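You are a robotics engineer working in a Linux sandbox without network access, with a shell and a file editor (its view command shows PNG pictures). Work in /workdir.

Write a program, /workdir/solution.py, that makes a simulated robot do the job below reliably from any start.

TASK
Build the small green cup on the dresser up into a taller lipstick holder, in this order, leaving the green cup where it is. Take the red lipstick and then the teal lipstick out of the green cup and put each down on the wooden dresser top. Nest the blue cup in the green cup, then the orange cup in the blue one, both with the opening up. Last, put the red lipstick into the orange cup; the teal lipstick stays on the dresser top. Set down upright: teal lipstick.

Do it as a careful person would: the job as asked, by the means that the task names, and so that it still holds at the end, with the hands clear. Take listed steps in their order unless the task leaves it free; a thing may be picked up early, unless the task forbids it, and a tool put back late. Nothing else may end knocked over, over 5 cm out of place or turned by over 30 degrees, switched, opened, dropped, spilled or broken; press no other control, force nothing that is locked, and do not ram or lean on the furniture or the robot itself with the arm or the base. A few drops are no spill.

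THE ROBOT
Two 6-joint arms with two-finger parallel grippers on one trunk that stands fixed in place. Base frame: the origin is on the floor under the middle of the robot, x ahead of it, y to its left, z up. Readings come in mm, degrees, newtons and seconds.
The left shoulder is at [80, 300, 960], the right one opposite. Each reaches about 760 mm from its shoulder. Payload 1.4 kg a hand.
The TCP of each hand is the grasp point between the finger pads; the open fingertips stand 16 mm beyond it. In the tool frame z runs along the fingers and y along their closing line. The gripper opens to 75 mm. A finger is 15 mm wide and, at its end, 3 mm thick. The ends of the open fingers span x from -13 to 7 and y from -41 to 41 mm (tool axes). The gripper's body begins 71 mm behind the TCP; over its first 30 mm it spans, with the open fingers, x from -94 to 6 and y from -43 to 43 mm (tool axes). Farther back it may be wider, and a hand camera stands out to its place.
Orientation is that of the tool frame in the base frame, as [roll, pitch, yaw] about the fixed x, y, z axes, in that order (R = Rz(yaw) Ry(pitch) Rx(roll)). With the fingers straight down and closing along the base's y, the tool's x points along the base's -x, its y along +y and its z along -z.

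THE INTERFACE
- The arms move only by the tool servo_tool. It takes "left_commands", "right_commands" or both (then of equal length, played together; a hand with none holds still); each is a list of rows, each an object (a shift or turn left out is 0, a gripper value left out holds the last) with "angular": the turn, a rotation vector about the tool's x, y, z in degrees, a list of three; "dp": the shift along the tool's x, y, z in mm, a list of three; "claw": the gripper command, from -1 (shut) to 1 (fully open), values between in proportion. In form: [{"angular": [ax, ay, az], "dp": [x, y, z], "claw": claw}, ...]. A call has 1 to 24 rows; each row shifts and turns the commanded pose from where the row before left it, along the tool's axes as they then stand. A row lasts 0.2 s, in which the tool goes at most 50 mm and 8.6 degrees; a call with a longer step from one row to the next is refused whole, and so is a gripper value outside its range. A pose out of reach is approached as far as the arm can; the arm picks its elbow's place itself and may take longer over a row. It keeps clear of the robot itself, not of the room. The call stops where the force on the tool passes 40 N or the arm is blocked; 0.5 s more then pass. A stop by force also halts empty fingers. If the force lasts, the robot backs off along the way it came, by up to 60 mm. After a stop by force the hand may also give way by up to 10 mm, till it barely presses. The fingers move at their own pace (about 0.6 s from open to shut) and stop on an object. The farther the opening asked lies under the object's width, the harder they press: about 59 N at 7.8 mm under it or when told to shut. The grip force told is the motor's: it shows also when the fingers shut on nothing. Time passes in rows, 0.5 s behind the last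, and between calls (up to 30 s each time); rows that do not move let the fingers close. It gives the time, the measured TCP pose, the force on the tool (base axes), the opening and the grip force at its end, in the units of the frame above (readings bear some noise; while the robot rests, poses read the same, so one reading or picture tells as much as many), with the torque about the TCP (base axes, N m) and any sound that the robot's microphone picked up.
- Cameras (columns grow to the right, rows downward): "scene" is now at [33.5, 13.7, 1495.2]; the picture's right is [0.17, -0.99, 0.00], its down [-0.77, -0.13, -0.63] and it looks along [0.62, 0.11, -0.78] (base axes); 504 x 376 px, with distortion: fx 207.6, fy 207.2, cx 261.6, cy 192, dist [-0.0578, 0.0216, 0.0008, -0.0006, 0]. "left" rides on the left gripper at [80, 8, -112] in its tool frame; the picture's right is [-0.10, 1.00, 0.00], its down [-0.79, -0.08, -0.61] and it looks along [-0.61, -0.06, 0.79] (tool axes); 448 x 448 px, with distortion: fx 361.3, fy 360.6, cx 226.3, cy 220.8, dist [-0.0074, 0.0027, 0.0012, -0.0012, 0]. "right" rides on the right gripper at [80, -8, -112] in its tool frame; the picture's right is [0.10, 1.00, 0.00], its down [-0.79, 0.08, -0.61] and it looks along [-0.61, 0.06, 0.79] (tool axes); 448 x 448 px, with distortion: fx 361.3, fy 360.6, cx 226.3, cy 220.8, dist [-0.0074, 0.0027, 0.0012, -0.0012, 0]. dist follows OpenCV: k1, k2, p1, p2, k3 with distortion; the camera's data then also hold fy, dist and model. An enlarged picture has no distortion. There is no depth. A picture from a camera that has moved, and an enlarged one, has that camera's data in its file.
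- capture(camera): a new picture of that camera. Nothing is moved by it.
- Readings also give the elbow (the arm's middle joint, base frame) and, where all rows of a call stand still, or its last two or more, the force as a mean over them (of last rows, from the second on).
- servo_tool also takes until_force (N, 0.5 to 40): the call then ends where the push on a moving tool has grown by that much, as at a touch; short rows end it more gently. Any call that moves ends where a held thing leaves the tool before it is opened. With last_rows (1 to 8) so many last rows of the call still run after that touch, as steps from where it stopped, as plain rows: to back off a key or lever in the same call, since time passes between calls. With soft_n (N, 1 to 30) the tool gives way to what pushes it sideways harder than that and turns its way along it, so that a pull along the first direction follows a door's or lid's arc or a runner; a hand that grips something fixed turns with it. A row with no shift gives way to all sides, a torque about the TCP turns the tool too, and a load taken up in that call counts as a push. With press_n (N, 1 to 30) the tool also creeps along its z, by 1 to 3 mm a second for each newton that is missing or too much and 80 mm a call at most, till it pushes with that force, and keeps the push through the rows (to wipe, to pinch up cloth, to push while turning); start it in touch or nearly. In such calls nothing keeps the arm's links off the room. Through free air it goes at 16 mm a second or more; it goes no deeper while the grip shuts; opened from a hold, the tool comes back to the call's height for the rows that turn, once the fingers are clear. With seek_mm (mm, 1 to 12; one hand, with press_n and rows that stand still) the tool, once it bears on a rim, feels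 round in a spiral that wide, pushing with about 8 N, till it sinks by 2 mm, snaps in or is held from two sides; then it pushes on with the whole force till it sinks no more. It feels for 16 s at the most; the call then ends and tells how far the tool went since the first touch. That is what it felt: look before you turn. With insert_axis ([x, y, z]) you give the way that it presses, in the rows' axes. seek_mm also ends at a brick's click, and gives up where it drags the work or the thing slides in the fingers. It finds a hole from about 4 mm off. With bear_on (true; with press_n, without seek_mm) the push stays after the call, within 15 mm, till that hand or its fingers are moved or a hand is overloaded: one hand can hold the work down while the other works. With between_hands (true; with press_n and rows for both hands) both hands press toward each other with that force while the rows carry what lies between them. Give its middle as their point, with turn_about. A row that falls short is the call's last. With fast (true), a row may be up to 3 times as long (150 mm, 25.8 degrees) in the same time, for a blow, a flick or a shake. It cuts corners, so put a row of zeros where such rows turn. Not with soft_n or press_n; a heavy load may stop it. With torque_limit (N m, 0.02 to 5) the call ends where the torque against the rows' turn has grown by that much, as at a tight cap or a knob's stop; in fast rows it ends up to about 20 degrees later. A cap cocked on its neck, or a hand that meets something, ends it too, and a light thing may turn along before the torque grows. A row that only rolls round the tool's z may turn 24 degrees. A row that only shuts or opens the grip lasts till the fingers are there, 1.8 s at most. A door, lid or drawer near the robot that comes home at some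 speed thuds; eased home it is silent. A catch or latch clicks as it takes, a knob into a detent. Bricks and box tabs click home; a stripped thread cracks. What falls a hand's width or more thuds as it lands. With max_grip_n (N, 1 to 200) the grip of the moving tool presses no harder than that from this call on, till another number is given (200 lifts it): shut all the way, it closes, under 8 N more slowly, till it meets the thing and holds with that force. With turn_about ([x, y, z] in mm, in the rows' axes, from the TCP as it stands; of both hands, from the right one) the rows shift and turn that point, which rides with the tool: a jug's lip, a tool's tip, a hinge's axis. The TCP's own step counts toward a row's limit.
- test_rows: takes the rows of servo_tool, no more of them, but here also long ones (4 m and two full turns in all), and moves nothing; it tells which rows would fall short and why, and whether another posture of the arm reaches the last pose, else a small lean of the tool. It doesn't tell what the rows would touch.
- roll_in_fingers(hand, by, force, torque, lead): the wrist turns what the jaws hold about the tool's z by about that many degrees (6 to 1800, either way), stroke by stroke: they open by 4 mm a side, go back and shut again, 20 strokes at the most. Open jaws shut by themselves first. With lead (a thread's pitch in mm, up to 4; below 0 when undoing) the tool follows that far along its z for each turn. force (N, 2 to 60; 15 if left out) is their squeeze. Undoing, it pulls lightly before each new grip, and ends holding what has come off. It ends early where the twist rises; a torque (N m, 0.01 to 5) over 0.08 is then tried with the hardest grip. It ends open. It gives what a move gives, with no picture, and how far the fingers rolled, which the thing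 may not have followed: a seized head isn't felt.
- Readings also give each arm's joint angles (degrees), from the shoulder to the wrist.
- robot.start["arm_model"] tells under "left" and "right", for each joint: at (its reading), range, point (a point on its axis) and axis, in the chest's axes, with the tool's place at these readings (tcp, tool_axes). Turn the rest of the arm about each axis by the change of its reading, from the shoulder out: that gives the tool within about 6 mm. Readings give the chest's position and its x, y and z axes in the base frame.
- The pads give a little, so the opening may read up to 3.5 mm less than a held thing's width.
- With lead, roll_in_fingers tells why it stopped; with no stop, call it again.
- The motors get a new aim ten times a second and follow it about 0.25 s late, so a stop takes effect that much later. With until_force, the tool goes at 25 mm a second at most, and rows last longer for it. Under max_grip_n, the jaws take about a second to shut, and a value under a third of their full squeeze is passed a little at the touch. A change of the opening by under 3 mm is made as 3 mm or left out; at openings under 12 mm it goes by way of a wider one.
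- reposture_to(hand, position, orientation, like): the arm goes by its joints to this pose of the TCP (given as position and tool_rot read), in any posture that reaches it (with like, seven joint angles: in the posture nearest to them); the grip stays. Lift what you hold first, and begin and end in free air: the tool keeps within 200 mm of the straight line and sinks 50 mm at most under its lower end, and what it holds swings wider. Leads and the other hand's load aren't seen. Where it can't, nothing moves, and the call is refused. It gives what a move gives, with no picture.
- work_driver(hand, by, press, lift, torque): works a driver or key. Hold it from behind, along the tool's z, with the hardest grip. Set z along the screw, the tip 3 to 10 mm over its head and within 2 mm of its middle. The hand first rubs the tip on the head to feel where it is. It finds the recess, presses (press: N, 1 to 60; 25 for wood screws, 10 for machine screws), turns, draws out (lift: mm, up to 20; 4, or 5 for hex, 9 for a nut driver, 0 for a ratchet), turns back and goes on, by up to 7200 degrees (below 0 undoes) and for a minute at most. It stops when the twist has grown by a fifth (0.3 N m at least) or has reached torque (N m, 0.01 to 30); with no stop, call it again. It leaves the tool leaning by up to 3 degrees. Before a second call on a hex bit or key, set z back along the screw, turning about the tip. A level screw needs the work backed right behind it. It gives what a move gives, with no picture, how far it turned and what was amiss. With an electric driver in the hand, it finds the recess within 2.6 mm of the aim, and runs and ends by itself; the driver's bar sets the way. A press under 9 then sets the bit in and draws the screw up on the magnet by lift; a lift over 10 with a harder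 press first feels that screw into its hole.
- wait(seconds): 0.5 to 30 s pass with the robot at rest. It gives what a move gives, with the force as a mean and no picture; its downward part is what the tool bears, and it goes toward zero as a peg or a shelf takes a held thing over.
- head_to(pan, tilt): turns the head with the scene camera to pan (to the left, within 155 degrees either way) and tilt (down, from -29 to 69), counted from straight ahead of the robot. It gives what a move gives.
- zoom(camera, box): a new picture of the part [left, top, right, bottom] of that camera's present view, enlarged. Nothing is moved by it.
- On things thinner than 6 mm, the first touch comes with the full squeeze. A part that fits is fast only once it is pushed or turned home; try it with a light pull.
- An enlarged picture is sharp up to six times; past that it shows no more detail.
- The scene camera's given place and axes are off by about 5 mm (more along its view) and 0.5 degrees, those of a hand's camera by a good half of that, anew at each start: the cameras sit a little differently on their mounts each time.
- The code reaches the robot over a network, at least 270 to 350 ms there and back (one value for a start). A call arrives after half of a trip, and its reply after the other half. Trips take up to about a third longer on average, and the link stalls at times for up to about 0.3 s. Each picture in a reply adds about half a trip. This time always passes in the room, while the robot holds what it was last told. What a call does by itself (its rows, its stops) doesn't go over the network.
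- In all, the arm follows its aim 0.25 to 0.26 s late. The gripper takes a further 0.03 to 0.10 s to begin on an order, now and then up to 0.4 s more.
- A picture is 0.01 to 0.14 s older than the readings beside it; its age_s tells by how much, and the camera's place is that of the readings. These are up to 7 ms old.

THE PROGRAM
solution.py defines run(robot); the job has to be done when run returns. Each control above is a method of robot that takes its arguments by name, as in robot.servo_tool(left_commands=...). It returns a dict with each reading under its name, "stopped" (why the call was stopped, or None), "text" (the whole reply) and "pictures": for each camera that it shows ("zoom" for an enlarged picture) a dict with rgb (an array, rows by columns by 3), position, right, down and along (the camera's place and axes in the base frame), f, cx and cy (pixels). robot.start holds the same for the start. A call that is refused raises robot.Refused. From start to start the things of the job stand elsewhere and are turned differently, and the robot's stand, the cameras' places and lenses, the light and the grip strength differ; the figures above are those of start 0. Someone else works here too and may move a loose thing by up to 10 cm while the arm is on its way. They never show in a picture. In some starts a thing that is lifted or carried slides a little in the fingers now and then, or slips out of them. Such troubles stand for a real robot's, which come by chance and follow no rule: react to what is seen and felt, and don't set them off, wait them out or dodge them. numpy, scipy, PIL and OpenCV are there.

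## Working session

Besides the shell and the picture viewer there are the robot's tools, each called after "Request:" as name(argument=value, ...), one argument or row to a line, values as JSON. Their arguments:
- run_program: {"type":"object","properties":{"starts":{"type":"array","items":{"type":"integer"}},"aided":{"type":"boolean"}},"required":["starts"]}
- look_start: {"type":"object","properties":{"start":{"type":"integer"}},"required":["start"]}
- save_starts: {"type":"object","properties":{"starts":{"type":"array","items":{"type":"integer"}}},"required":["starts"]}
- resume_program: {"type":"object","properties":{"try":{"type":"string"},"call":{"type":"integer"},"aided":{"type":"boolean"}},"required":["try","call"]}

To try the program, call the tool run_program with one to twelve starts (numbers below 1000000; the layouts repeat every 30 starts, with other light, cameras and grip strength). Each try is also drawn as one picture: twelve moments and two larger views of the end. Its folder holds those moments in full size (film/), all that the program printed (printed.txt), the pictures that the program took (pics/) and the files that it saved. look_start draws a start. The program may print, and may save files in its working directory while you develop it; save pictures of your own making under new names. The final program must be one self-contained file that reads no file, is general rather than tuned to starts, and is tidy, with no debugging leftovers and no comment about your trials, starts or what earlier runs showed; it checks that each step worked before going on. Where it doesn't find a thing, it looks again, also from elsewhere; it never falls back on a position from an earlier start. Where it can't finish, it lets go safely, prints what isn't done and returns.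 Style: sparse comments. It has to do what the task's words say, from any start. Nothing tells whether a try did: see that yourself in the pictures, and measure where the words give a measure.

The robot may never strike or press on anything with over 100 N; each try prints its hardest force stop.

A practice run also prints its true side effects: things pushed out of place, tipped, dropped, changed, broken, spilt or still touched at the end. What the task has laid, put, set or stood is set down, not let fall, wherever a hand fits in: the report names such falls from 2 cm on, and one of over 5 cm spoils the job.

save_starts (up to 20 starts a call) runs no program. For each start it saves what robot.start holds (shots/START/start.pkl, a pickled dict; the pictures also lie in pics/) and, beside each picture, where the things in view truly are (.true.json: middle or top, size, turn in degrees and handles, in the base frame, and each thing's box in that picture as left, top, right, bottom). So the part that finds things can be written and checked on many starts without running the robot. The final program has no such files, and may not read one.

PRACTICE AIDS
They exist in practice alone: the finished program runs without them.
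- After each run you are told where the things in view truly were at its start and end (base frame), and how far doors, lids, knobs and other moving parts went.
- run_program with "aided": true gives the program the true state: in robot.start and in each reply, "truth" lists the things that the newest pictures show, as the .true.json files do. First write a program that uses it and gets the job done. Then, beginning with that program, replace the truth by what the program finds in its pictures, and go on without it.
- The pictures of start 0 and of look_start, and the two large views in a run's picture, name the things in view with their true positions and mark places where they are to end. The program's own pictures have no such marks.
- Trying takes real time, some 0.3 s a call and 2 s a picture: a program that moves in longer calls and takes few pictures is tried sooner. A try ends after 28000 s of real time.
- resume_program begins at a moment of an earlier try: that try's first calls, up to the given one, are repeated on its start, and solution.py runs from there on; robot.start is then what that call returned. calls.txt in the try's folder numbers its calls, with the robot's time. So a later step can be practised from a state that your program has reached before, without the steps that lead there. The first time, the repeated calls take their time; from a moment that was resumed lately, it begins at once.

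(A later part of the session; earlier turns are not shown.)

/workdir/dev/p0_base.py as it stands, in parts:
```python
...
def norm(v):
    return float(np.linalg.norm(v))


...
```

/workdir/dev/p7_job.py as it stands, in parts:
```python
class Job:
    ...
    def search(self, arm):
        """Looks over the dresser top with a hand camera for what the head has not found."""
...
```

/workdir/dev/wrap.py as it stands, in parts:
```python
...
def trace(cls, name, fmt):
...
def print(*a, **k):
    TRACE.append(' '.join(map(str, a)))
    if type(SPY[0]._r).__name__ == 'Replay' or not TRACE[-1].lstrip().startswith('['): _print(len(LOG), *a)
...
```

```bash
cd /workdir/dev; cat p5_survey.py p6_plan.py
```

```text
def placed(name, middle, axis=UP, holder=None):
    """A thing at rest, with the doubt that goes with the way it rests."""
    thing = Thing(name, middle, axis)
    thing.holder = holder
    if holder:
        thing.doubt = doubt([8, 8, 1], 8) if name in LIPSTICKS else doubt([2, 2, 8], 4)
    else:
        thing.doubt = doubt([10, 10, 0.3], 0.2) if abs(thing.axis[2]) > 0.9 else doubt([10, 10, 0.3], [1, 1, 15])
    return thing


def lying(name, place, azimuth):
    thing = Thing(name, place)
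    taper = (thing.radius - thing.foot_radius) / thing.height
    return placed(name, [*place[:2], TABLE + thing.radius - taper * thing.height / 2], heading(azimuth) + taper * UP)


def stands_free(thing, others):
    """Whether a thing that is said to rest on the dresser keeps out of the others."""
    core = thing.middle + np.outer([-0.4, 0, 0.4], thing.axis) * thing.height
    return bool(thing.holder) or all(other.distance(core).min() > 0.4 * thing.radius for other in others)


def patches(view, shape):
    """The middle and the upper end, in pixels, of each patch that has the thing's colour and about its size."""
    mask = cv2.morphologyEx(view.masks[shape.name].astype(np.uint8), cv2.MORPH_OPEN, np.ones((3, 3), np.uint8))
    labels, _ = ndimage.label(ndimage.binary_closing(mask, np.ones((5, 5))))
    size = shape.radius * view.f[0] / norm(view.at_height(view.size / 2, TABLE) - view.pose.p)
    core, around = (cv2.GaussianBlur(mask.astype(np.float32), (0, 0), size * k) for k in (0.55, 1.3))
    fullness = core - around
    peaks = np.argwhere((fullness == ndimage.maximum_filter(fullness, int(1.2 * size) + 2)) & (fullness > 0.06))
    pixels = np.argwhere(labels)
    for peak in sorted(peaks, key=lambda at: -fullness[tuple(at)])[:10]:
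        near = pixels[np.linalg.norm(pixels - peak, axis=1) < 0.75 * size * shape.height / shape.radius]
        owners = labels[tuple(near.T)]
        if len(owners):
            rows, columns = near[owners == np.bincount(owners).argmax()].T
            middle = np.array([columns.mean(), rows.mean()])
            crown = np.array([columns[rows <= rows.min() + 1.3 * size].mean(), rows.min() + 0.72 * size])
            yield middle, crown
            if shape.name in CUPS and norm(middle - peak[::-1]) > 0.2 * size:
                yield peak[::-1], crown


def guesses(view, name, found, near=None):
    """Ways in which the thing could rest under the patches of its colour, the likeliest first."""
    shape = Thing(name, np.zeros(3))
    filled = {cup.holder for cup in found if cup.name in CUPS}
    cups = [cup for cup in found if cup.name in CUPS and cup.lean < 30 and cup.name not in filled]
    options = [placed(name, cup.seat(name), cup.axis, cup.name) for cup in cups if (name, cup.name) in SEAT]
    inset = (shape.height - CAP_LENGTH) / 2 * (name in LIPSTICKS)
    for middle, crown in patches(view, shape):
        place = view.at_height(middle, TABLE + 30)
        if not 380 < place[0] < 950 or abs(place[1]) > 600 or (near is not None and norm(place - near) > 90):
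            continue
        options.append(placed(name, view.at_height(middle, TABLE + shape.height / 2 + inset) - inset * UP))
        if name in CUPS:
            options.append(placed(name, options[-1].middle, -UP))
        else:
            options.append(placed(name, view.at_height(crown, TABLE + shape.height) - UP * shape.height / 2))
            for cup in cups:
                top = view.at_height(crown, cup.seat(name)[2] + shape.height / 2)
                for foot in (top - UP * shape.height, cup.seat(name) - UP * shape.height / 2):
                    if norm((top - cup.middle)[:2]) < 55 and norm((foot - cup.middle)[:2]) < 20:
                        options.append(placed(name, (top + foot) / 2, top - foot, cup.name))
        for azimuth in range(0, 360, 20):
            options.append(lying(name, view.at_height(middle, TABLE + shape.radius) - inset * heading(azimuth), azimuth))
    options = [option for option in options if stands_free(option, found)]
    scores = [view.overlap(option, found, cells=24) + 0.1 * (option.lean < 30) + 0.1 * bool(option.holder)
              for option in options]
    return [options[i] for i in np.argsort(scores)[::-1] if scores[i] > 0.2]


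def find(name, found, overview, closer, expected=None):
    """The thing and the view that shows it, or None. `closer` gives a good view of a rough guess."""
    unknown = set(PROFILES) - {name, *(thing.name for thing in found)}
    overview.hide_colours(unknown, name)
    known = [placed(name, expected.middle, expected.axis, expected.holder)] if expected else []
    known = [guess for guess in known if guess.holder in (None, *(cup.name for cup in found))
             and overview.overlap(guess, found) > 0.2]
    tried, best, best_score = [], None, 0.6
    for rough in known + guesses(overview, name, found):
        if len(tried) == 5 or best_score > 0.75:
            break
        if any(norm(rough.middle - place) < 70 for place in tried):
            continue
        tried.append(rough.middle)
        view = closer(rough)
        view.hide_colours(unknown, name)
        options = guesses(view, name, found, rough.middle)
        upright, fallen = ([option for option in options if (option.lean < 30) == kind][:4] for kind in (True, False))
        for guess in [rough] * (rough in known) + upright + fallen:
            if name in CUPS and not guess.holder:
                shift = view.best_shift([guess], found, reach=24, step=2)
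                guess.middle = view.at_height(view.pixels(guess.middle) + shift, guess.middle[2])
            (share, count), = view.fit([guess], found, reaches=(12, 8, 5, 4, 3))
            score = 0.5 * share + 0.5 * view.overlap(guess, found) + 0.05 * (guess.lean < 30)
            if score > best_score and count > 10 and stands_free(guess, found):
                best, best_score = (guess, view), score
    return best


def refine(thing, view, found):
    """Fits the thing once more, now that all that may hide it is known."""
    view.hide_colours((), thing.name)
    if thing.name in LIPSTICKS and thing.lean < 11:
        # So slight a lean cannot last.
        thing.middle, thing.axis = thing.top - UP * thing.height / 2, UP
        thing.doubt = doubt([5, 5, 1], 0.2)
    view.fit([thing], [other for other in found if other is not thing], reaches=(5, 4, 3, 3))
    thing.doubt = 2 * view.covariance[:6, :6] + doubt([1.5, 1.5, 0.5], 0.3)


class Ground:
    """The dresser top as the head camera shows it: bare wood, and room that other things may fill."""
    CELL = 5.0
    LOW = np.array([350.0, -550.0, TABLE])

    def __init__(self, view, things):
        x, y, z = (low + self.CELL * np.arange(n) for low, n in zip(self.LOW, (110, 230, 44)))
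        points = np.stack(np.meshgrid(x, y, z, indexing="ij"), axis=-1)
        light = view.lab[..., 0]
        cable = light < 0.57 * ndimage.grey_closing(light, 7)
        bare = (view.masks["wood"] & ~cable & (light > 0.4 * np.median(light[view.masks["wood"]]))).astype(np.uint8)
        for thing in things:
            hull = cv2.convexHull(view.pixels(thing.corners()).astype(np.int32))
            cv2.fillConvexPoly(bare, hull, 1)
            cv2.polylines(bare, [hull], True, 1, 9)
        bare = cv2.morphologyEx(bare, cv2.MORPH_OPEN, np.ones((3, 3), np.uint8))
        free = view.sample(bare, view.pixels(points).reshape(len(x), -1, 2)).reshape(points.shape[:3]) > 0.5
        wood = free[..., 0]
        runs = ndimage.minimum_filter1d(wood, 9, axis=0)
        self.edge = float(np.median(x[runs.argmax(axis=0)[runs.any(axis=0)]]))
        on_top = (x > self.edge + 5)[:, None]
        filled = np.logical_and.accumulate(~free, axis=2) & on_top[..., None]
        self.room = ndimage.distance_transform_edt(~filled) * self.CELL
        self.bare = ndimage.distance_transform_edt(wood & on_top) * self.CELL
        self.places = points[:, :, 0]

    def lookup(self, field, points):
        index = np.round((points[..., :field.ndim] - self.LOW[:field.ndim]) / self.CELL).astype(int)
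        return field[tuple(np.moveaxis(np.clip(index, 0, np.array(field.shape) - 1), -1, 0))]

    def height(self, points):
        """How far the points are from the dresser top and the handles below it."""
        gaps = [np.stack([self.edge - out - points[..., 0], points[..., 2] - top]) for out, top in ((12, TABLE), (55, TABLE - 30))]
        return np.min([np.hypot(*np.maximum(gap, 0)) + np.minimum(gap.max(axis=0), 0) for gap in gaps], axis=0)


class Head:
    def __init__(self, robot):
        self.robot, self.cast = robot, head_cast(robot.start["pictures"]["scene"]["rgb"])
        self.shift, self.aim, self.wide, self.views = None, None, None, []

    def turn_to(self, pan, tilt):
        if self.aim != (pan, tilt):
            self.robot.head_to(pan=pan, tilt=tilt)
            self.robot.wait(seconds=0.5)
            self.wide = View(self.robot.capture(camera="scene")["pictures"]["scene"])
            self.aim = (pan, tilt)

    def zoom(self, point, width):
        half = np.array([width, width * self.wide.size[1] / self.wide.size[0]]) / 2
        middle = np.clip(self.wide.pixels(point), half, self.wide.size - half)
        box = [int(v) for v in np.r_[middle - half, middle + half]]
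        view = View(self.robot.zoom(camera="scene", box=box)["pictures"]["zoom"], self.cast)
        if self.shift is not None:
            view.pose = view.pose.shifted(self.shift)
        return view

    def closer(self, thing):
        for view in self.views:
            if (np.abs(view.pixels(thing.corners()) - view.size / 2) < view.size / 2 - 25).all():
                return view
        self.views.append(self.zoom(thing.middle, 84))
        return self.views[-1]

    def survey(self, names, expected):
        """Finds the things, and gives the first overview too. What is not found is sought further to the sides."""
        found, views_of, overviews = [], {}, []
        for pan, tilt in ((3, 48), (25, 50), (-25, 50)):
            self.turn_to(pan, tilt)
            overviews.append(self.zoom(heading(pan) * 620 + UP * TABLE, 250))
            self.views = []
            for name in names:
                result = name not in views_of and find(name, found, overviews[-1], self.closer, expected.get(name))
                if result:
                    found.append(result[0])
                    views_of[name] = result[1]
            if self.shift is None:
                self.calibrate(found, views_of, overviews + self.views)
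            if len(found) == len(names):
                break
        for thing in found:
            refine(thing, views_of[thing.name], found)
        return {thing.name: thing for thing in found}, overviews[0]

    def calibrate(self, found, views_of, views):
        """Corrects the camera's distance from the dresser top by the sizes at which the cups appear."""
        shifts = []
        for cup in found:
            if cup.name in CUPS and cup.lean < 5 and not cup.holder:
                view, loose = views_of[cup.name], cup.with_doubt(20, 0.2)
                view.fit([loose], [other for other in found if other is not cup], reaches=(5, 4, 3, 3))
                ray = loose.middle - view.pose.p
                shifts.append(ray / ray[2] * (cup.middle[2] - loose.middle[2]))
        self.shift = np.median(shifts, axis=0) if shifts else np.zeros(3)
        for view in views:
            view.pose = view.pose.shifted(self.shift)
        for thing in found:
            ray = thing.middle + self.shift - views[0].pose.p
            thing.middle = thing.middle + self.shift - ray / ray[2] * self.shift[2]


PLATE = [(6, 17.5), (6, 10), (6, 2), (6, -8), (6, -20), (6, -35), (6, -50), (0, 17.3), (-6, 17),
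         (-12, 10), (-19, 1), (-27, -8), (-43, -26), (-60, -45)]
# Rows of x, y, z in tool axes, a radius, the clearance wanted and what a touch costs.
BODY = np.array([(x, y, z, 0, 20, 12) for x in (-94, -45, 5) for y in (-58, -20, 20, 58) for z in (-62, -100)]
                + [(80, 0, -113, 17, 24, 15), (45, 0, -108, 12, 22, 12), (-44, 0, -135, 40, 20, 12),
                   (-44, 0, -190, 45, 20, 12)])
STANDOFF = 60.0


def finger_points(narrow, wide):
    """Points, as in BODY, on fingers that sweep between the two openings."""
    return np.array([(x, side * y, z, 0, 3 + (17.5 - z) / 10, 0.6) for x, z in PLATE for side in (-1, 1)
                     for y in np.linspace(narrow / 2, wide / 2 + np.interp(z, (-62, -8, 17), (25, 8, 3.3)),
                                          2 + int((wide - narrow) / 16))])


def travel_points(opening, held):
    """Points, as in BODY, on the hand and its load, with the wider berth that longer moves need."""
    points = np.vstack([BODY, finger_points(opening, opening)] + [(*p, 0, 16, 12) for p in (held.corners(8) if held else ())])
    return np.column_stack([points[:, :4], points[:, 4] + 8, np.maximum(points[:, 5], 8)])


def grasps(thing):
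    """Tool poses that take the thing by its top end, and what each costs for being a slight hold."""
    bites, depths = ((9,), (12, 16, 20)) if thing.name in CUPS else ((3, 6, 9), (11, 16, 22))
    spin, tilt, bite, depth = (v.ravel() for v in np.meshgrid(
        np.radians(np.arange(0, 360, 7.5)), np.radians(np.arange(15, 81, 5)), bites, depths))
    ahead, sin, cos = thing.ring(spin), np.sin(tilt)[:, None], np.cos(tilt)[:, None]
    y, z = np.cross(thing.axis, ahead), ahead * sin - thing.axis * cos
    p = thing.top + thing.axis * (6 * sin + 17.5 * cos - depth[:, None]) + ahead * (bite[:, None] - 6 * cos - 17 * sin)
    slight = 0.6 * ((bites[-1] - bite) / 6) ** 2 + 0.6 * ((depths[-1] - depth) / 11) ** 2
    return p, np.stack([np.cross(y, z), y, z], axis=-1), np.round(np.degrees(tilt)), slight


def ways_out(axes):
    """Directions in which open fingers may leave a thing: straight back, and two steeper ones."""
    return [unit(steep * UP - axes[..., 2]) for steep in (0, 0.7, 2.5)]


class Planner:
    """Rates tool poses by the arm's reach and by the room that hand and load keep."""

    def __init__(self, things, ground, bad_grasps):
        self.things, self.ground, self.bad_grasps = things, ground, bad_grasps

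    def others(self, name):
        return [thing for thing in self.things.values() if thing.name != name]

    def cost(self, arm, p, axes, points, things):
        cost = arm.strain(p, axes)
        good = cost < 15
        world = p[good, None] + points[:, :3] @ np.swapaxes(axes[good], 1, 2)
        radius, want, harm = points[:, 3:].T
        room = self.ground.lookup(self.ground.room, world) - 2 - radius
        gaps = [thing.distance(world) - radius for thing in things]
        gaps += [self.ground.height(world) - radius, np.maximum(room, world[..., 2] - radius - TABLE - 30)]
        cost[good] += sum(risk(gap, want, harm).max(axis=1, initial=0) for gap in gaps)
        cost[good] += np.minimum(shortfall(room, want), 1).max(axis=1, initial=0)
        cost[~good] += 100
        return cost

    def way_costs(self, arm, p, axes, things):
        points = np.vstack([finger_points(75, 75), BODY])
        return np.array([0.15 * i + np.max([self.cost(arm, p + back * way, axes, points, things)
                                            for back in (14, 30, STANDOFF)], axis=0)
                         for i, way in enumerate(ways_out(axes))])

    def way_out(self, arm, pose, name):
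        return ways_out(pose.axes)[self.way_costs(arm, pose.p[None], pose.axes[None], self.others(name)).argmin()]

    def contact_cost(self, arm, p, axes, raised, thing, extra):
        """The cost of gripping or letting go of the thing at these poses, with the ways there and away."""
        others, width = self.others(thing.name), 2 * thing.radius
        cost = np.maximum(self.cost(arm, p, axes, np.vstack([finger_points(width, 75), BODY]), others),
                          self.cost(arm, *raised, np.vstack([finger_points(width, width), BODY]), others))
        some = np.argsort(cost + extra)[:200]
        total = np.full(len(p), np.inf)
        total[some] = np.maximum(cost[some], self.way_costs(arm, p[some], axes[some], others).min(axis=0))
        return total + extra

    def rise(self, thing):
        """How far the thing has to be lifted to come clear."""
        below = self.things[thing.holder].top[2] if thing.holder else TABLE + 5
        return below + 22 - thing.corners()[:, 2].min()

    def lifted(self, p, axes, thing):
        """The poses that lift the thing clear. Leaning a lipstick back on its way out of a cup saves reach."""
        leaning = axes @ turn([0, np.radians(-6 * (thing.name in LIPSTICKS and thing.holder is not None)), 0])
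        lever = leaning @ np.swapaxes(axes, -1, -2) @ (p - thing.foot)[..., None]
        return thing.foot + lever[..., 0] + self.rise(thing) * UP, leaning

    def picking(self, arm, p, axes, thing, extra):
        return self.contact_cost(arm, p, axes, self.lifted(p, axes, thing), thing, extra)

    def placing(self, arm, held, middles, extra, holder):
        """The best of the tool poses that stand the held thing upright at one of the middles, and its cost."""
        upright = turn_onto(held.axis, UP)
        facing = np.degrees(np.arctan2(*upright[1::-1, 2]))
        axes = turn(np.outer(np.radians(np.arange(-90, 91, 7.5) - facing), UP)) @ upright
        p = (middles[:, None] - axes @ held.middle).reshape(-1, 3)
        axes, extra = np.tile(axes, (len(middles), 1, 1)), np.repeat(extra, len(axes))
        some = np.argsort(arm.strain(p, axes) + extra)[:250]
        p, axes, goal = p[some], axes[some], placed(held.name, middles[0], UP, holder)
        cost = self.contact_cost(arm, p, axes, (p + self.rise(goal) * UP, axes), goal, extra[some])
        return Pose(p[cost.argmin()], axes[cost.argmin()]), cost.min()

    def transfer(self, arms, thing, middles, extra, holder):
        """The best arm, its pose for taking the thing and its pose for putting it down."""
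        p, axes, tilts, slight = grasps(thing)
        for bad in self.bad_grasps:
            if norm(bad.p - thing.top) < 35:
                slight = slight + 0.8 * np.exp(-(np.linalg.norm(axes[:, :, 2] - bad.axes[:, 2], axis=1) / 0.25) ** 2)
        options = []
        for arm in arms:
            cost = arm.strain(p, axes) + slight + 200
            some = cost < 210
            cost[some] = self.picking(arm, p[some], axes[some], thing, slight[some])
            for tilt in np.unique(tilts):
                i = np.argmin(np.where(tilts == tilt, cost, np.inf))
                options.append((cost[i], arm, Pose(p[i], axes[i])))
        best = (np.inf,)
        for cost, arm, pick in sorted(options, key=lambda option: option[0]):
            if cost < best[0]:
                put, more = self.placing(arm, thing.moved(pick.inverse()), middles, extra, holder)
                best = min(best, (cost + more, arm, pick, put), key=lambda option: option[0])
        return best

    def spots(self, thing, later=()):
        """Free places on the bare wood for the thing, and their costs; `later` are the moves to come."""
        ground = self.ground
        places = ground.places[::3, ::3].reshape(-1, 3)
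        way = np.linalg.norm((places - thing.middle)[:, :2], axis=1)
        margin = np.min([ground.lookup(ground.bare, places)]
                        + [other.distance(places + 20 * UP) for other in self.others(thing.name)], axis=0) - thing.radius
        good = (margin > 12) & (way < 350)
        if not good.any():
            raise Setback("there is no free place on the dresser top")
        middles = places[good] + UP * thing.height / 2
        cost = 2 * shortfall(margin[good], 50) + way[good] / 400
        shape = Thing(thing.name, np.zeros(3))
        for points in later:
            gap = shape.distance(points - middles[:, None]).min(axis=1)
            cost += np.minimum(shortfall(gap, 45), 1.5)
        some = np.argsort(cost)[:60]
        return middles[some], cost[some]

    def swept(self, arms, name, holder):
        """Points that hand and load will pass when that thing is put into that cup."""
        thing = self.things[name]
        _, _, pick, put = self.transfer(arms, thing, self.things[holder].seat(name)[None], [0], holder)
        points = np.vstack([BODY[:, :3], finger_points(75, 75)[::4, :3], thing.moved(pick.inverse()).corners(4)])
        poses = [pose.shifted(-back * pose.axes[:, 2]) for pose in (pick, put) for back in (0, STANDOFF)]
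        poses += [pick.toward(put, part).shifted(30 * UP) for part in np.linspace(0, 1, 7)]
        return np.vstack([pose.apply(points) for pose in poses])

    def shadow(self, eye):
        """Points that the finished stack will hide from the head camera."""
        corners = np.vstack([self.things["green"].corners(6) + height * UP for height in (0, 70)])
        points = np.vstack([corners + way * unit(corners - eye) for way in range(0, 200, 25)])
        return points[points[:, 2] > TABLE]

    def rate(self, arm, poses):
        return self.cost(arm, np.array([pose.p for pose in poses]), np.array([pose.axes for pose in poses]),
                         travel_points(arm.opening, arm.held), list(self.things.values()))

    def route(self, arm, goal):
        """Waypoints to the goal: straight there, or by way of higher places or ones nearer to the shoulder."""
        start = arm.pose
        level = max(start.p[2], goal.p[2])

        def via(end, rise, pull):
            return Pose([*(end.p - pull * unit((end.p - arm.base) * [1, 1, 0]))[:2], level + rise], end.axes)

        def leg_cost(a, b):
            length = max(a.gap(b)[0], 2 * a.gap(b)[1])
            count = int(length / 12) + 1
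            return length * (1 / 600 + self.rate(arm, [a.toward(b, (i + 0.5) / count) for i in range(count)]).mean() / 50)

        options = [(leg_cost(start, goal), [goal])]
        for rise in (0, 20, 45, 80, 130):
            firsts, lasts = ([via(end, rise, pull) for pull in (0, 30, 80)] for end in (start, goal))
            leave, arrive = [leg_cost(start, a) for a in firsts], [leg_cost(b, goal) for b in lasts]
            for i, j in ((0, 0), (1, 0), (0, 1), (1, 1), (2, 0), (0, 2), (2, 2)):
                options.append((leave[i] + leg_cost(firsts[i], lasts[j]) + arrive[j] + 0.05, [firsts[i], lasts[j], goal]))
            options += [(leave[i] + leg_cost(firsts[i], goal) + 0.02, [firsts[i], goal]) for i in (0, 1)]
            options += [(leg_cost(start, lasts[j]) + arrive[j] + 0.02, [lasts[j], goal]) for j in (0, 1)]
        return min(options, key=lambda option: option[0])[1]

    def lookout(self, arm, hover, cup):
        """A pose near the hovering one from which the hand camera sees the cup past the load."""
        ahead, side = unit(hover.axes[:, 2] * [1, 1, 0]), hover.axes[:, 1]
        offsets = (65, -65, 50, -50) if arm.held.name in CUPS else (35, -35)
        poses = [hover.shifted(y * side - back * ahead + up * UP) for y in offsets for back in (75, 55, 95) for up in (0, 20)]
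        start = arm.pose.p
        cost = self.rate(arm, poses) + [norm(pose.p - start) / 1000 + 0.02 * i for i, pose in enumerate(poses)]
        return poses[cost.argmin()]
```

```bash
cd /workdir/dev; cat p7_job.py
```

```text
class Job:
    def __init__(self, robot):
        self.head, self.arms = Head(robot), [Arm(robot, side) for side in ("left", "right")]
        self.troubles = (Setback, robot.Refused)
        self.things, self.plan, self.bad_grasps = {}, None, []
        self.bound_for, self.wary = None, True

    def survey(self):
        self.things, overview = self.head.survey(PROFILES, self.things)
        self.plan = Planner(self.things, Ground(overview, self.things.values()), self.bad_grasps)
        for arm in self.arms:
            if len(self.things) < len(PROFILES):
                self.search(arm)
                self.plan.ground = Ground(overview, self.things.values())

    def search(self, arm):
        """Looks over the dresser top with a hand camera for what the head has not found."""
        side = np.sign(arm.base[1])
        for y, azimuth in ((300, -5), (300, -35), (100, -10)):
            if len(self.things) < len(PROFILES):
                arm.move(self.plan.route(arm, Pose([450, side * y, TABLE + 210], tool_axes(side * azimuth, 22))))
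                arm.look(list(self.things.values()))
                view = arm.view()
                view.pose = arm.pose @ view.pose
                for name in [name for name in PROFILES if name not in self.things]:
                    result = find(name, list(self.things.values()), view, lambda rough: view)
                    if result:
                        self.things[name] = result[0].with_doubt([5, 5, 0.5], 0.5)
        arm.move(self.plan.route(arm, arm.rest), pace=35)

    def steps_left(self):
        """Each thing that is still to be moved and the cup that it goes into, None standing for the dresser top."""
        missing = [name for name in PROFILES if name not in self.things]
        if missing:
            raise Setback(f"the {' and the '.join(missing)} one is not to be seen")
        red, teal, blue, orange = (self.things[name] for name in ("red", "teal", "blue", "orange"))
        nested = blue.holder == "green"
        stacked = nested and orange.holder == "blue"
        filled = stacked and red.holder == "orange"
        steps = [("red", None, red.holder and not filled), ("teal", None, teal.holder or teal.lean > 10),
                 ("orange", None, orange.holder and not stacked), ("blue", "green", not nested),
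                 ("orange", "blue", not stacked), ("red", "orange", not filled)]
        return [(name, cup) for name, cup, due in steps if due]

    def goals(self, thing, cup, avoid=()):
        """The places where the thing's middle may come to rest, and their costs."""
        if cup:
            return self.things[cup].seat(thing.name)[None], [0]
        later = [self.plan.swept(self.arms, name, "green") for name in ("blue", "orange", "red")
                 if name != thing.name and not self.things[name].holder]
        return self.plan.spots(thing, [*later, *avoid, self.plan.shadow(self.head.wide.pose.p)])

    def transfer(self, name, cup):
        thing = self.things[name]
        middles, extra = self.goals(thing, cup)
        cost, arm, pick, _ = self.plan.transfer(self.arms, thing, middles, extra, cup)
        if cost > 30:
            raise Setback(f"no hand can take the {name} one")
        self.bound_for = cup
        self.bad_grasps.append(pick)
        self.take(arm, thing, pick)
        self.bad_grasps.pop()
        if cup:
            self.put_in(arm, self.things[cup])
        else:
            self.put_down(arm, middles, extra)
        self.wary = True

    def company(self, thing):
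        """The thing, and whatever is in one stack with it."""
        def root(other):
            return root(self.things[other.holder]) if other.holder else other

        return [thing] + [other for other in self.plan.others(thing.name) if root(other) is root(thing)]

    def look(self, arm, thing=None):
        seen = arm.look(list(self.things.values()), self.company(thing) if thing else ())
        for other in self.arms:
            if not other.has_looked:
                other.error[6:] = arm.error[6:]
        if thing and seen is False:
            raise Setback(f"the {thing.name} one is not where it was")
        if self.wary and arm.strays:
            self.wary = False
            raise Setback("something does not stand where it did")
        return seen

    def take(self, arm, thing, pick):
        offset, way = pick.p - thing.top, self.plan.way_out(arm, pick, thing.name)

        def goal(back):
            return Pose(thing.top + offset + back * way, pick.axes)

        def cost():
            return self.plan.picking(arm, goal(0).p[None], pick.axes[None], thing, 0)[0]

        planned = cost()
        arm.move(self.plan.route(arm, goal(STANDOFF + 10)))
        self.look(arm, thing)
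        if cost() > 1.5 * planned + 1.5:
            raise Setback(f"the {thing.name} one is harder to reach than it seemed")
        arm.move([goal(28)], pace=15)
        self.look(arm, thing)
        for _ in range(4):
            arm.home_in(goal(0))
            self.look(arm, thing)
            if arm.miss(goal(0)) < 2:
                break
        arm.grip(0, max_grip_n=14 if thing.name in CUPS else 20)
        if abs(arm.opening - 2 * thing.radius + 2) > 6:
            raise Setback(f"the fingers have not closed on the {thing.name} one")
        raised = Pose(*self.plan.lifted(arm.pose.p, arm.pose.axes, thing))
        arm.held = thing.moved(arm.pose.inverse())
        arm.held.middle[1] = 0
        del self.things[thing.name]
        arm.move([raised.shifted(3 * UP)], pace=12)
        self.look(arm)

    def put_down(self, arm, middles, extra):
        put, _ = self.plan.placing(arm, arm.held, middles, extra, None)
        middle = put.apply(arm.held.middle)
        arm.move(self.plan.route(arm, put.shifted(30 * UP)), pace=14)
        self.look(arm)
        arm.move([arm.holding_at(middle + 9 * UP)], pace=8)
        self.look(arm)
        self.let_go(arm, middle, None)

    def put_in(self, arm, cup):
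        name = arm.held.name
        depth = (cup.top - cup.seat(name))[2] + arm.held.height / 2

        def hover():
            return self.plan.placing(arm, arm.held, cup.seat(name)[None], [0], cup.name)[0].shifted((depth + 18) * UP)

        arm.move(self.plan.route(arm, self.plan.lookout(arm, hover(), cup)), pace=14)
        if not self.look(arm, cup):
            raise Setback(f"the {cup.name} one is out of the hand camera's sight")
        arm.move(self.plan.route(arm, hover()), pace=12)
        for _ in range(4):
            arm.home_in(arm.holding_at(cup.seat(name) + (depth + 7) * UP))
            self.look(arm, cup)
            if arm.miss(arm.holding_at(cup.seat(name) + (depth + 7) * UP)) < (2 if name in CUPS else 4):
                break
        arm.move([arm.holding_at(cup.seat(name) + 8 * UP)], pace=6)
        self.look(arm)
        self.let_go(arm, cup.seat(name), cup.name)

    def let_go(self, arm, middle, holder):
        name = arm.held.name
        arm.lower(arm.pose.apply(arm.held.middle)[2] - middle[2], 0 if holder else 8)
        if arm.pose.apply(arm.held.middle)[2] - middle[2] > 12:
            raise Setback(f"the {name} one has met something on its way down")
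        arm.held = None
        arm.grip(75)
        self.things[name] = placed(name, middle, UP, holder)
        arm.move([arm.pose.shifted(STANDOFF * self.plan.way_out(arm, arm.pose, name))], pace=12)
        arm.move(self.plan.route(arm, arm.rest), pace=35)

    def unload(self, arm):
        """After a setback the load gets one more try at its cup, if that can be seen; else it is put down."""
        load, cup, self.bound_for = arm.held.moved(arm.pose), self.bound_for, None
        below = [thing.top[2] for thing in self.things.values()
                 if norm((thing.middle - load.foot)[:2]) < thing.radius + load.radius + 10]
        arm.move([arm.pose.shifted(max(max(below, default=TABLE) + 25 - load.foot[2], 0) * UP)], pace=10)
        seen, _ = self.head.survey([name for name in PROFILES if name in self.things], self.things)
        self.things.update(seen)
        if cup in seen and self.plan.placing(arm, arm.held, *self.goals(load, cup), cup)[1] < 15:
            self.put_in(arm, seen[cup])
        else:
            self.put_down(arm, *self.goals(load, None, [load.corners()]))

    def withdraw(self, arm):
        """Takes the hand, empty, away from the dresser."""
        if arm.pose.gap(arm.rest)[0] < 40:
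            return
        arm.error_doubt = ERROR_DOUBT
        if arm.is_holding():
            self.unload(arm)
        else:
            arm.held = None
            arm.grip(75)
            arm.move([arm.pose.shifted(30 * self.plan.way_out(arm, arm.pose, None))], pace=12)
            arm.move(self.plan.route(arm, arm.rest), pace=35)

    def advance(self):
        """Looks at what has been done and takes the next step. Tells whether there was none left."""
        for arm in self.arms:
            self.withdraw(arm)
        self.survey()
        steps = self.steps_left()
        if steps:
            self.transfer(*steps[0])
        return not steps

    def give_up(self):
        self.bound_for, self.wary = None, False
        for arm in self.arms:
            with contextlib.suppress(*self.troubles):
                self.withdraw(arm)
            with contextlib.suppress(*self.troubles):
                if arm.is_holding():
                    arm.lower(arm.held.moved(arm.pose).foot[2] - TABLE, 10)
                    arm.held = None
                    self.withdraw(arm)
        try:
            self.survey()
            for name, cup in self.steps_left():
                print(f"Not done: putting the {name} one {f'into the {cup} cup' if cup else 'upright on the dresser top'}.")
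        except self.troubles as trouble:
            print(f"Not done: the holder is not known to be complete, for {trouble}.")

    def work(self):
        for arm in self.arms:
            arm.move([arm.rest])
        setbacks = 0
        for _ in range(24):
            try:
                if self.advance():
                    return
                setbacks = 0
            except self.troubles as trouble:
                print(f"Looking again: {trouble}.")
                setbacks += 1
                if setbacks == 6:
                    break
        self.give_up()


def run(robot):
    Job(robot).work()
```

```bash
cd /workdir/runs; ls | tail -8; cut -c1-230 020_start*3/trace.txt | head -60
```

```text
019_start9024
019_start9029
020_start1
020_start18
020_start21
020_start3
020_start6
020_start7
[1]     move 1 miss [1.5, -0.4, 1.6] 0.6
[2]     move 1 miss [2.3, 0.3, 1.2] 0.5
[9] survey green:None[601.4, 44.3, 865.3]/0/0.90 blue:None[553.1, 154.8, 870.3]/0/0.85 orange:None[558.9, -79.8, 865.4]/0/0.91 teal:green[606.5, 33.5, 883.3]/0/0.88 red:green[596.8, 54.9, 883.4]/0/0.92
INJECT belief of ['red', 'green', 'teal'] off by [20.0, -28.1, 0.0] in step red None
[10]     move 1 miss [0.1, 0.0, -1.3] 0.1
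[11]   look True [575.6, 36.8, 960.5] az -32 tilt 57 err [13.7, -22.6, -0.7] sc [0.96, 0.75, 0.88] chi 8 n [111.0, 37.0, 52.0]
[12]     move 1 miss [0.9, 0.9, -0.7] 0.2
[13]   look True [587.2, 42.6, 929.1] az -30 tilt 55 err [13.3, -25.4, -0.8] sc [0.97, 0.82, 0.86] chi 1 n [176.0, 35.0, 49.0]
[14]     move 1 miss [1.2, 0.1, 1.4] 0.2
[15]     move 1 miss [0.7, -0.4, 1.6] 0.2
[16]   look True [607.9, 32.9, 913.6] az -30 tilt 55 err [13.3, -26.1, -1.0] sc [0.95, 0.57, 0.95] chi 0 n [175.0, 26.0, 46.0]
[18]     move 1 miss [-3.2, 2.4, -10.9] 1.8
[19]   look True [597.1, 39.6, 966.5] az -31 tilt 59 err [13.7, -26.2, -1.3] sc [0.99] chi 0 n [97.0] held [15.1, 0.0, 24.9] lean 4.1 [0.93, 0.94, 0.07, 0.1]
[19] took red left [606.9, 32.4, 913.8] az -30 tilt 55 opening 20.2
[20]     move 2 miss [-1.1, 0.6, -1.6] 0.3
[21]   look True [652.5, 107.2, 935.0] az 7 tilt 55 err [16.9, -29.4, -0.5] sc [0.88] chi 0 n [40.0] held [15.1, 0.2, 24.9] lean 0.4 [0.81, 0.81, 1.04, 0.19]
[22]     move 1 miss [-1.2, 2.0, -3.6] 0.8
[23]   look True [651.5, 111.0, 908.9] az 8 tilt 54 err [16.9, -28.9, -0.9] sc [0.81] chi 0 n [49.0] held [15.1, 0.2, 24.9] lean 0.8 [0.42, 0.42, 0.17, 0.05]
[28]     lower of 4.5: [-2.1, -4.6, -4.4, -4.6, -4.4] middle [666.3, 111.9, 877.9] side [3.7, -0.9] lean 0.5 Fz [1.6, 2.3, 1.8, 2.2, -1.1]
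[30]     move 1 miss [1.1, 0.4, 0.4] 0.3
[31]     move 1 miss [-1.8, -1.4, 2.8] 0.5
[31] let go at [665.0, 110.0, 877.5] in None
[35] survey green:None[599.2, 45.8, 865.3]/0/0.93 blue:None[552.9, 154.7, 870.4]/0/0.86 orange:None[558.8, -79.7, 865.4]/0/0.93 teal:green[604.7, 35.2, 883.6]/0/0.89 red:None[645.2, 140.3, 877.4]/0/0.95
[36]     move 1 miss [-0.2, -2.0, 1.1] 0.1
[37]   look True [545.9, 80.1, 940.9] az -27 tilt 59 err [16.8, -15.7, -5.4] sc [0.54, 0.43] chi 6 n [155.0, 53.0]
[38]     move 1 miss [1.8, -1.2, 4.4] 1.0
[39]   look True [576.7, 50.0, 932.0] az -30 tilt 61 err [16.8, -16.0, -5.0] sc [0.63, 0.42] chi 0 n [130.0, 51.0]
[40]     move 1 miss [-0.1, 1.4, -0.3] 0.3
[41]   look True [594.8, 39.9, 915.0] az -30 tilt 60 err [16.3, -16.5, -3.0] sc [0.6, 0.36] chi 1 n [142.0, 48.0]
  [42] take setback: the fingers have not closed on the teal one 
Looking again: the fingers have not closed on the teal one.
[45]     move 1 miss [-0.6, 0.1, -3.5] 0.3
[46]     move 1 miss [-0.5, 0.2, 0.0] 0.4
[50] survey green:None[599.4, 45.9, 865.1]/0/0.94 blue:None[552.8, 154.7, 870.5]/0/0.87 orange:None[558.8, -79.7, 865.4]/0/0.93 teal:green[604.9, 35.4, 883.4]/0/0.89 red:None[645.3, 140.3, 877.3]/0/0.94
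[51]     move 1 miss [0.1, 0.7, 1.5] 0.3
[52]   look True [530.6, 10.9, 966.6] az 31 tilt 57 err [-4.7, -4.4, 0.6] sc [0.98, 0.71] chi 5 n [121.0, 55.0]
[53]     move 1 miss [-0.6, -1.5, -1.4] 0.4
[54]   look True [576.9, 18.7, 926.2] az 30 tilt 55 err [-5.7, -2.0, 0.1] sc [0.97, 0.94] chi 1 n [152.0, 51.0]
[55]     move 1 miss [0.5, -1.1, 0.0] 0.4
[56]   look True [599.8, 29.0, 911.8] az 30 tilt 55 err [-5.6, -2.0, -0.3] sc [0.93, 0.92] chi 0 n [155.0, 47.0]
[57]     move 1 miss [-0.7, 0.7, -2.9] 0.1
[58]     move 1 miss [-0.3, 0.3, -0.2] 0.2
[59]   look True [598.9, 30.1, 911.9] az 30 tilt 55 err [-5.2, -3.2, -1.1] sc [0.92, 0.92] chi 1 n [156.0, 47.0]
[60]     move 1 miss [-0.8, 0.2, -0.8] 0.3
[61]   look True [598.0, 31.5, 912.3] az 30 tilt 55 err [-4.8, -3.7, -1.2] sc [0.96, 0.93] chi 0 n [154.0, 47.0]
[63]     move 1 miss [-2.3, -1.5, -6.8] 0.8
[64]   look True [588.5, 29.1, 978.3] az 30 tilt 61 err [-5.6, -3.6, -0.5] sc [0.98] chi 0 n [29.0] held [22.0, 0.1, 24.3] lean 5.0 [0.96, 0.96, 0.26, 0.1]
[64] took teal right [597.6, 31.1, 913.9] az 30 tilt 55 opening 20.2
[65]     move 2 miss [-1.2, -0.5, -3.6] 0.7
[66]   look None [656.7, -88.8, 935.3] az 22 tilt 55 err [-3.7, -2.1, -0.4] held [22.1, 0.1, 24.1] lean 0.7 [0.83, 0.84, 0.44, 0.1]
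[67]     move 1 miss [-0.2, -0.5, 1.4] 0.3
[68]   look None [657.6, -88.5, 919.1] az 22 tilt 55 err [-3.7, -2.0, -0.4] held [22.1, 0.1, 24.1] lean 0.4 [0.79, 0.8, 0.3, 0.05]
[75]     lower of 9.7: [-2.9, -6.4, -7.9, -11.2, -11.0, -11.4, -11.0] middle [667.2, -84.9, 876.4] side [3.0, 0.9] lean 0.7 Fz [3.0, 1.1, 1.8, 1.5, 2.3, 2.2, -0.8]
[77]     move 1 miss [0.4, 0.4, -0.5] 0.2
[78]     move 1 miss [3.3, -0.4, 1.9] 1.1
[78] let go at [665.0, -85.0, 877.5] in None
[83] survey green:None[599.2, 45.9, 865.3]/0/0.95 blue:None[552.9, 154.7, 870.4]/0/0.86 orange:None[558.8, -79.7, 865.4]/0/0.93 teal:None[664.4, -84.3, 877.3]/0/0.87 red:None[645.4, 140.4, 877.2]/0/0.95
[84]     move 1 miss [1.1, 0.7, 0.3] 0.3
[85]   look True [477.8, 186.5, 949.3] az -16 tilt 44 err [-2.1, 1.3, 0.4] sc [0.89] chi 7 n [195.0]
[86]     move 1 miss [-1.6, -0.3, -0.3] 0.5
```

```bash
cd /workdir; cat > dev/t43.py <<'EOF'
import sys, glob, re, numpy as np
first, later, carry = [], [], []
for run in sys.argv[1:]:
    for f in sorted(glob.glob(f'/workdir/runs/{run}_start*/trace.txt')):
        lines = open(f).read().splitlines()
        # side of each step
        steps, cur = [], []
        for l in lines:
            if ' survey ' in l:
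                steps.append(cur); cur = []
            cur.append(l)
        steps.append(cur)
        last = {}
        for st in steps:
            side = next((re.search(r'took \w+ (\w+)', l).group(1) for l in st if ' took ' in l), None)
            if not side: continue
            k = 0
            for l in st:
                m = re.search(r'look True .* err (\[.*?\]) sc (\[.*?\]) chi (\d+) n (\[.*?\])', l)
                if not m: continue
                e = np.array(eval(m.group(1))); sc = np.array(eval(m.group(2))); n = np.array(eval(m.group(4))) + 1e-6
                prev = last.get(side)
                row = (np.linalg.norm((e - (prev if prev is not None else 0))[:2]), int(m.group(3)), sc @ n / n.sum(), np.linalg.norm(e[:2]), f.split('/')[-2], l[:6])
                (first if prev is None else later if k == 0 else carry).append(row)
                last[side] = e; k += 1
for name, rows in (('first', first), ('later', later), ('other', carry)):
    a = np.array([r[:4] for r in rows])
    print(name, len(a), 'jump pct', np.percentile(a[:, 0], [50, 90, 99, 100]).round(1), 'chi', np.percentile(a[:, 1], [50, 90, 99, 100]), 'score', np.percentile(a[:, 2], [0, 1, 10, 50]).round(2), 'abs', np.percentile(a[:, 3], [50, 90, 100]).round(1))
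    print('   ', [(round(r[0]), r[4], r[5]) for r in sorted(rows, key=lambda r: -r[0])[:4]])
    print('   ', [(round(r[2], 2), r[4], r[5]) for r in sorted(rows, key=lambda r: r[2])[:6]])
EOF
python3 dev/t43.py 018 019
```

```text
first 33 jump pct [ 8.8 13.7 18.  18.8] chi [1.   4.   6.68 7.  ] score [0.81 0.83 0.89 0.95] abs [ 8.8 13.7 18.8]
    [(19, '019_start9012', '[11]  '), (16, '019_start9002', '[11]  '), (16, '018_start6025', '[11]  '), (14, '018_start6018', '[11]  ')]
    [(np.float64(0.81), '019_start9023', '[12]  '), (np.float64(0.86), '018_start6018', '[11]  '), (np.float64(0.86), '019_start9029', '[37]  '), (np.float64(0.89), '018_start6022', '[11]  '), (np.float64(0.9), '018_start6006', '[12]  '), (np.float64(0.92), '018_start6027', '[11]  ')]
later 66 jump pct [2.3 4.1 7.3 8.9] chi [0.   1.   1.35 2.  ] score [0.7  0.74 0.81 0.9 ] abs [10.6 14.6 21.4]
    [(9, '019_start9021', '[91]  '), (6, '018_start6006', '[110] '), (5, '019_start9014', '[104] '), (5, '018_start6018', '[98]  ')]
    [(np.float64(0.7), '018_start3013', '[92]  '), (np.float64(0.76), '019_start9002', '[95]  '), (np.float64(0.78), '018_start3009', '[93]  '), (np.float64(0.8), '019_start9021', '[91]  '), (np.float64(0.8), '018_start6006', '[138] '), (np.float64(0.81), '019_start9000', '[103] ')]
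other 562 jump pct [0.8 2.4 5.2 7.8] chi [0. 1. 1. 2.] score [0.55 0.63 0.8  0.91] abs [ 9.5 15.3 22. ]
    [(8, '018_start6006', '[22]  '), (8, '019_start9021', '[108] '), (6, '019_start9012', '[47]  '), (5, '019_start9023', '[50]  ')]
    [(np.float64(0.55), '019_start9024', '[18]  '), (np.float64(0.58), '018_start6027', '[75]  '), (np.float64(0.59), '018_start6018', '[18]  '), (np.float64(0.6), '019_start153', '[55]  '), (np.float64(0.62), '019_start153', '[57]  '), (np.float64(0.62), '019_start9014', '[55]  ')]
```

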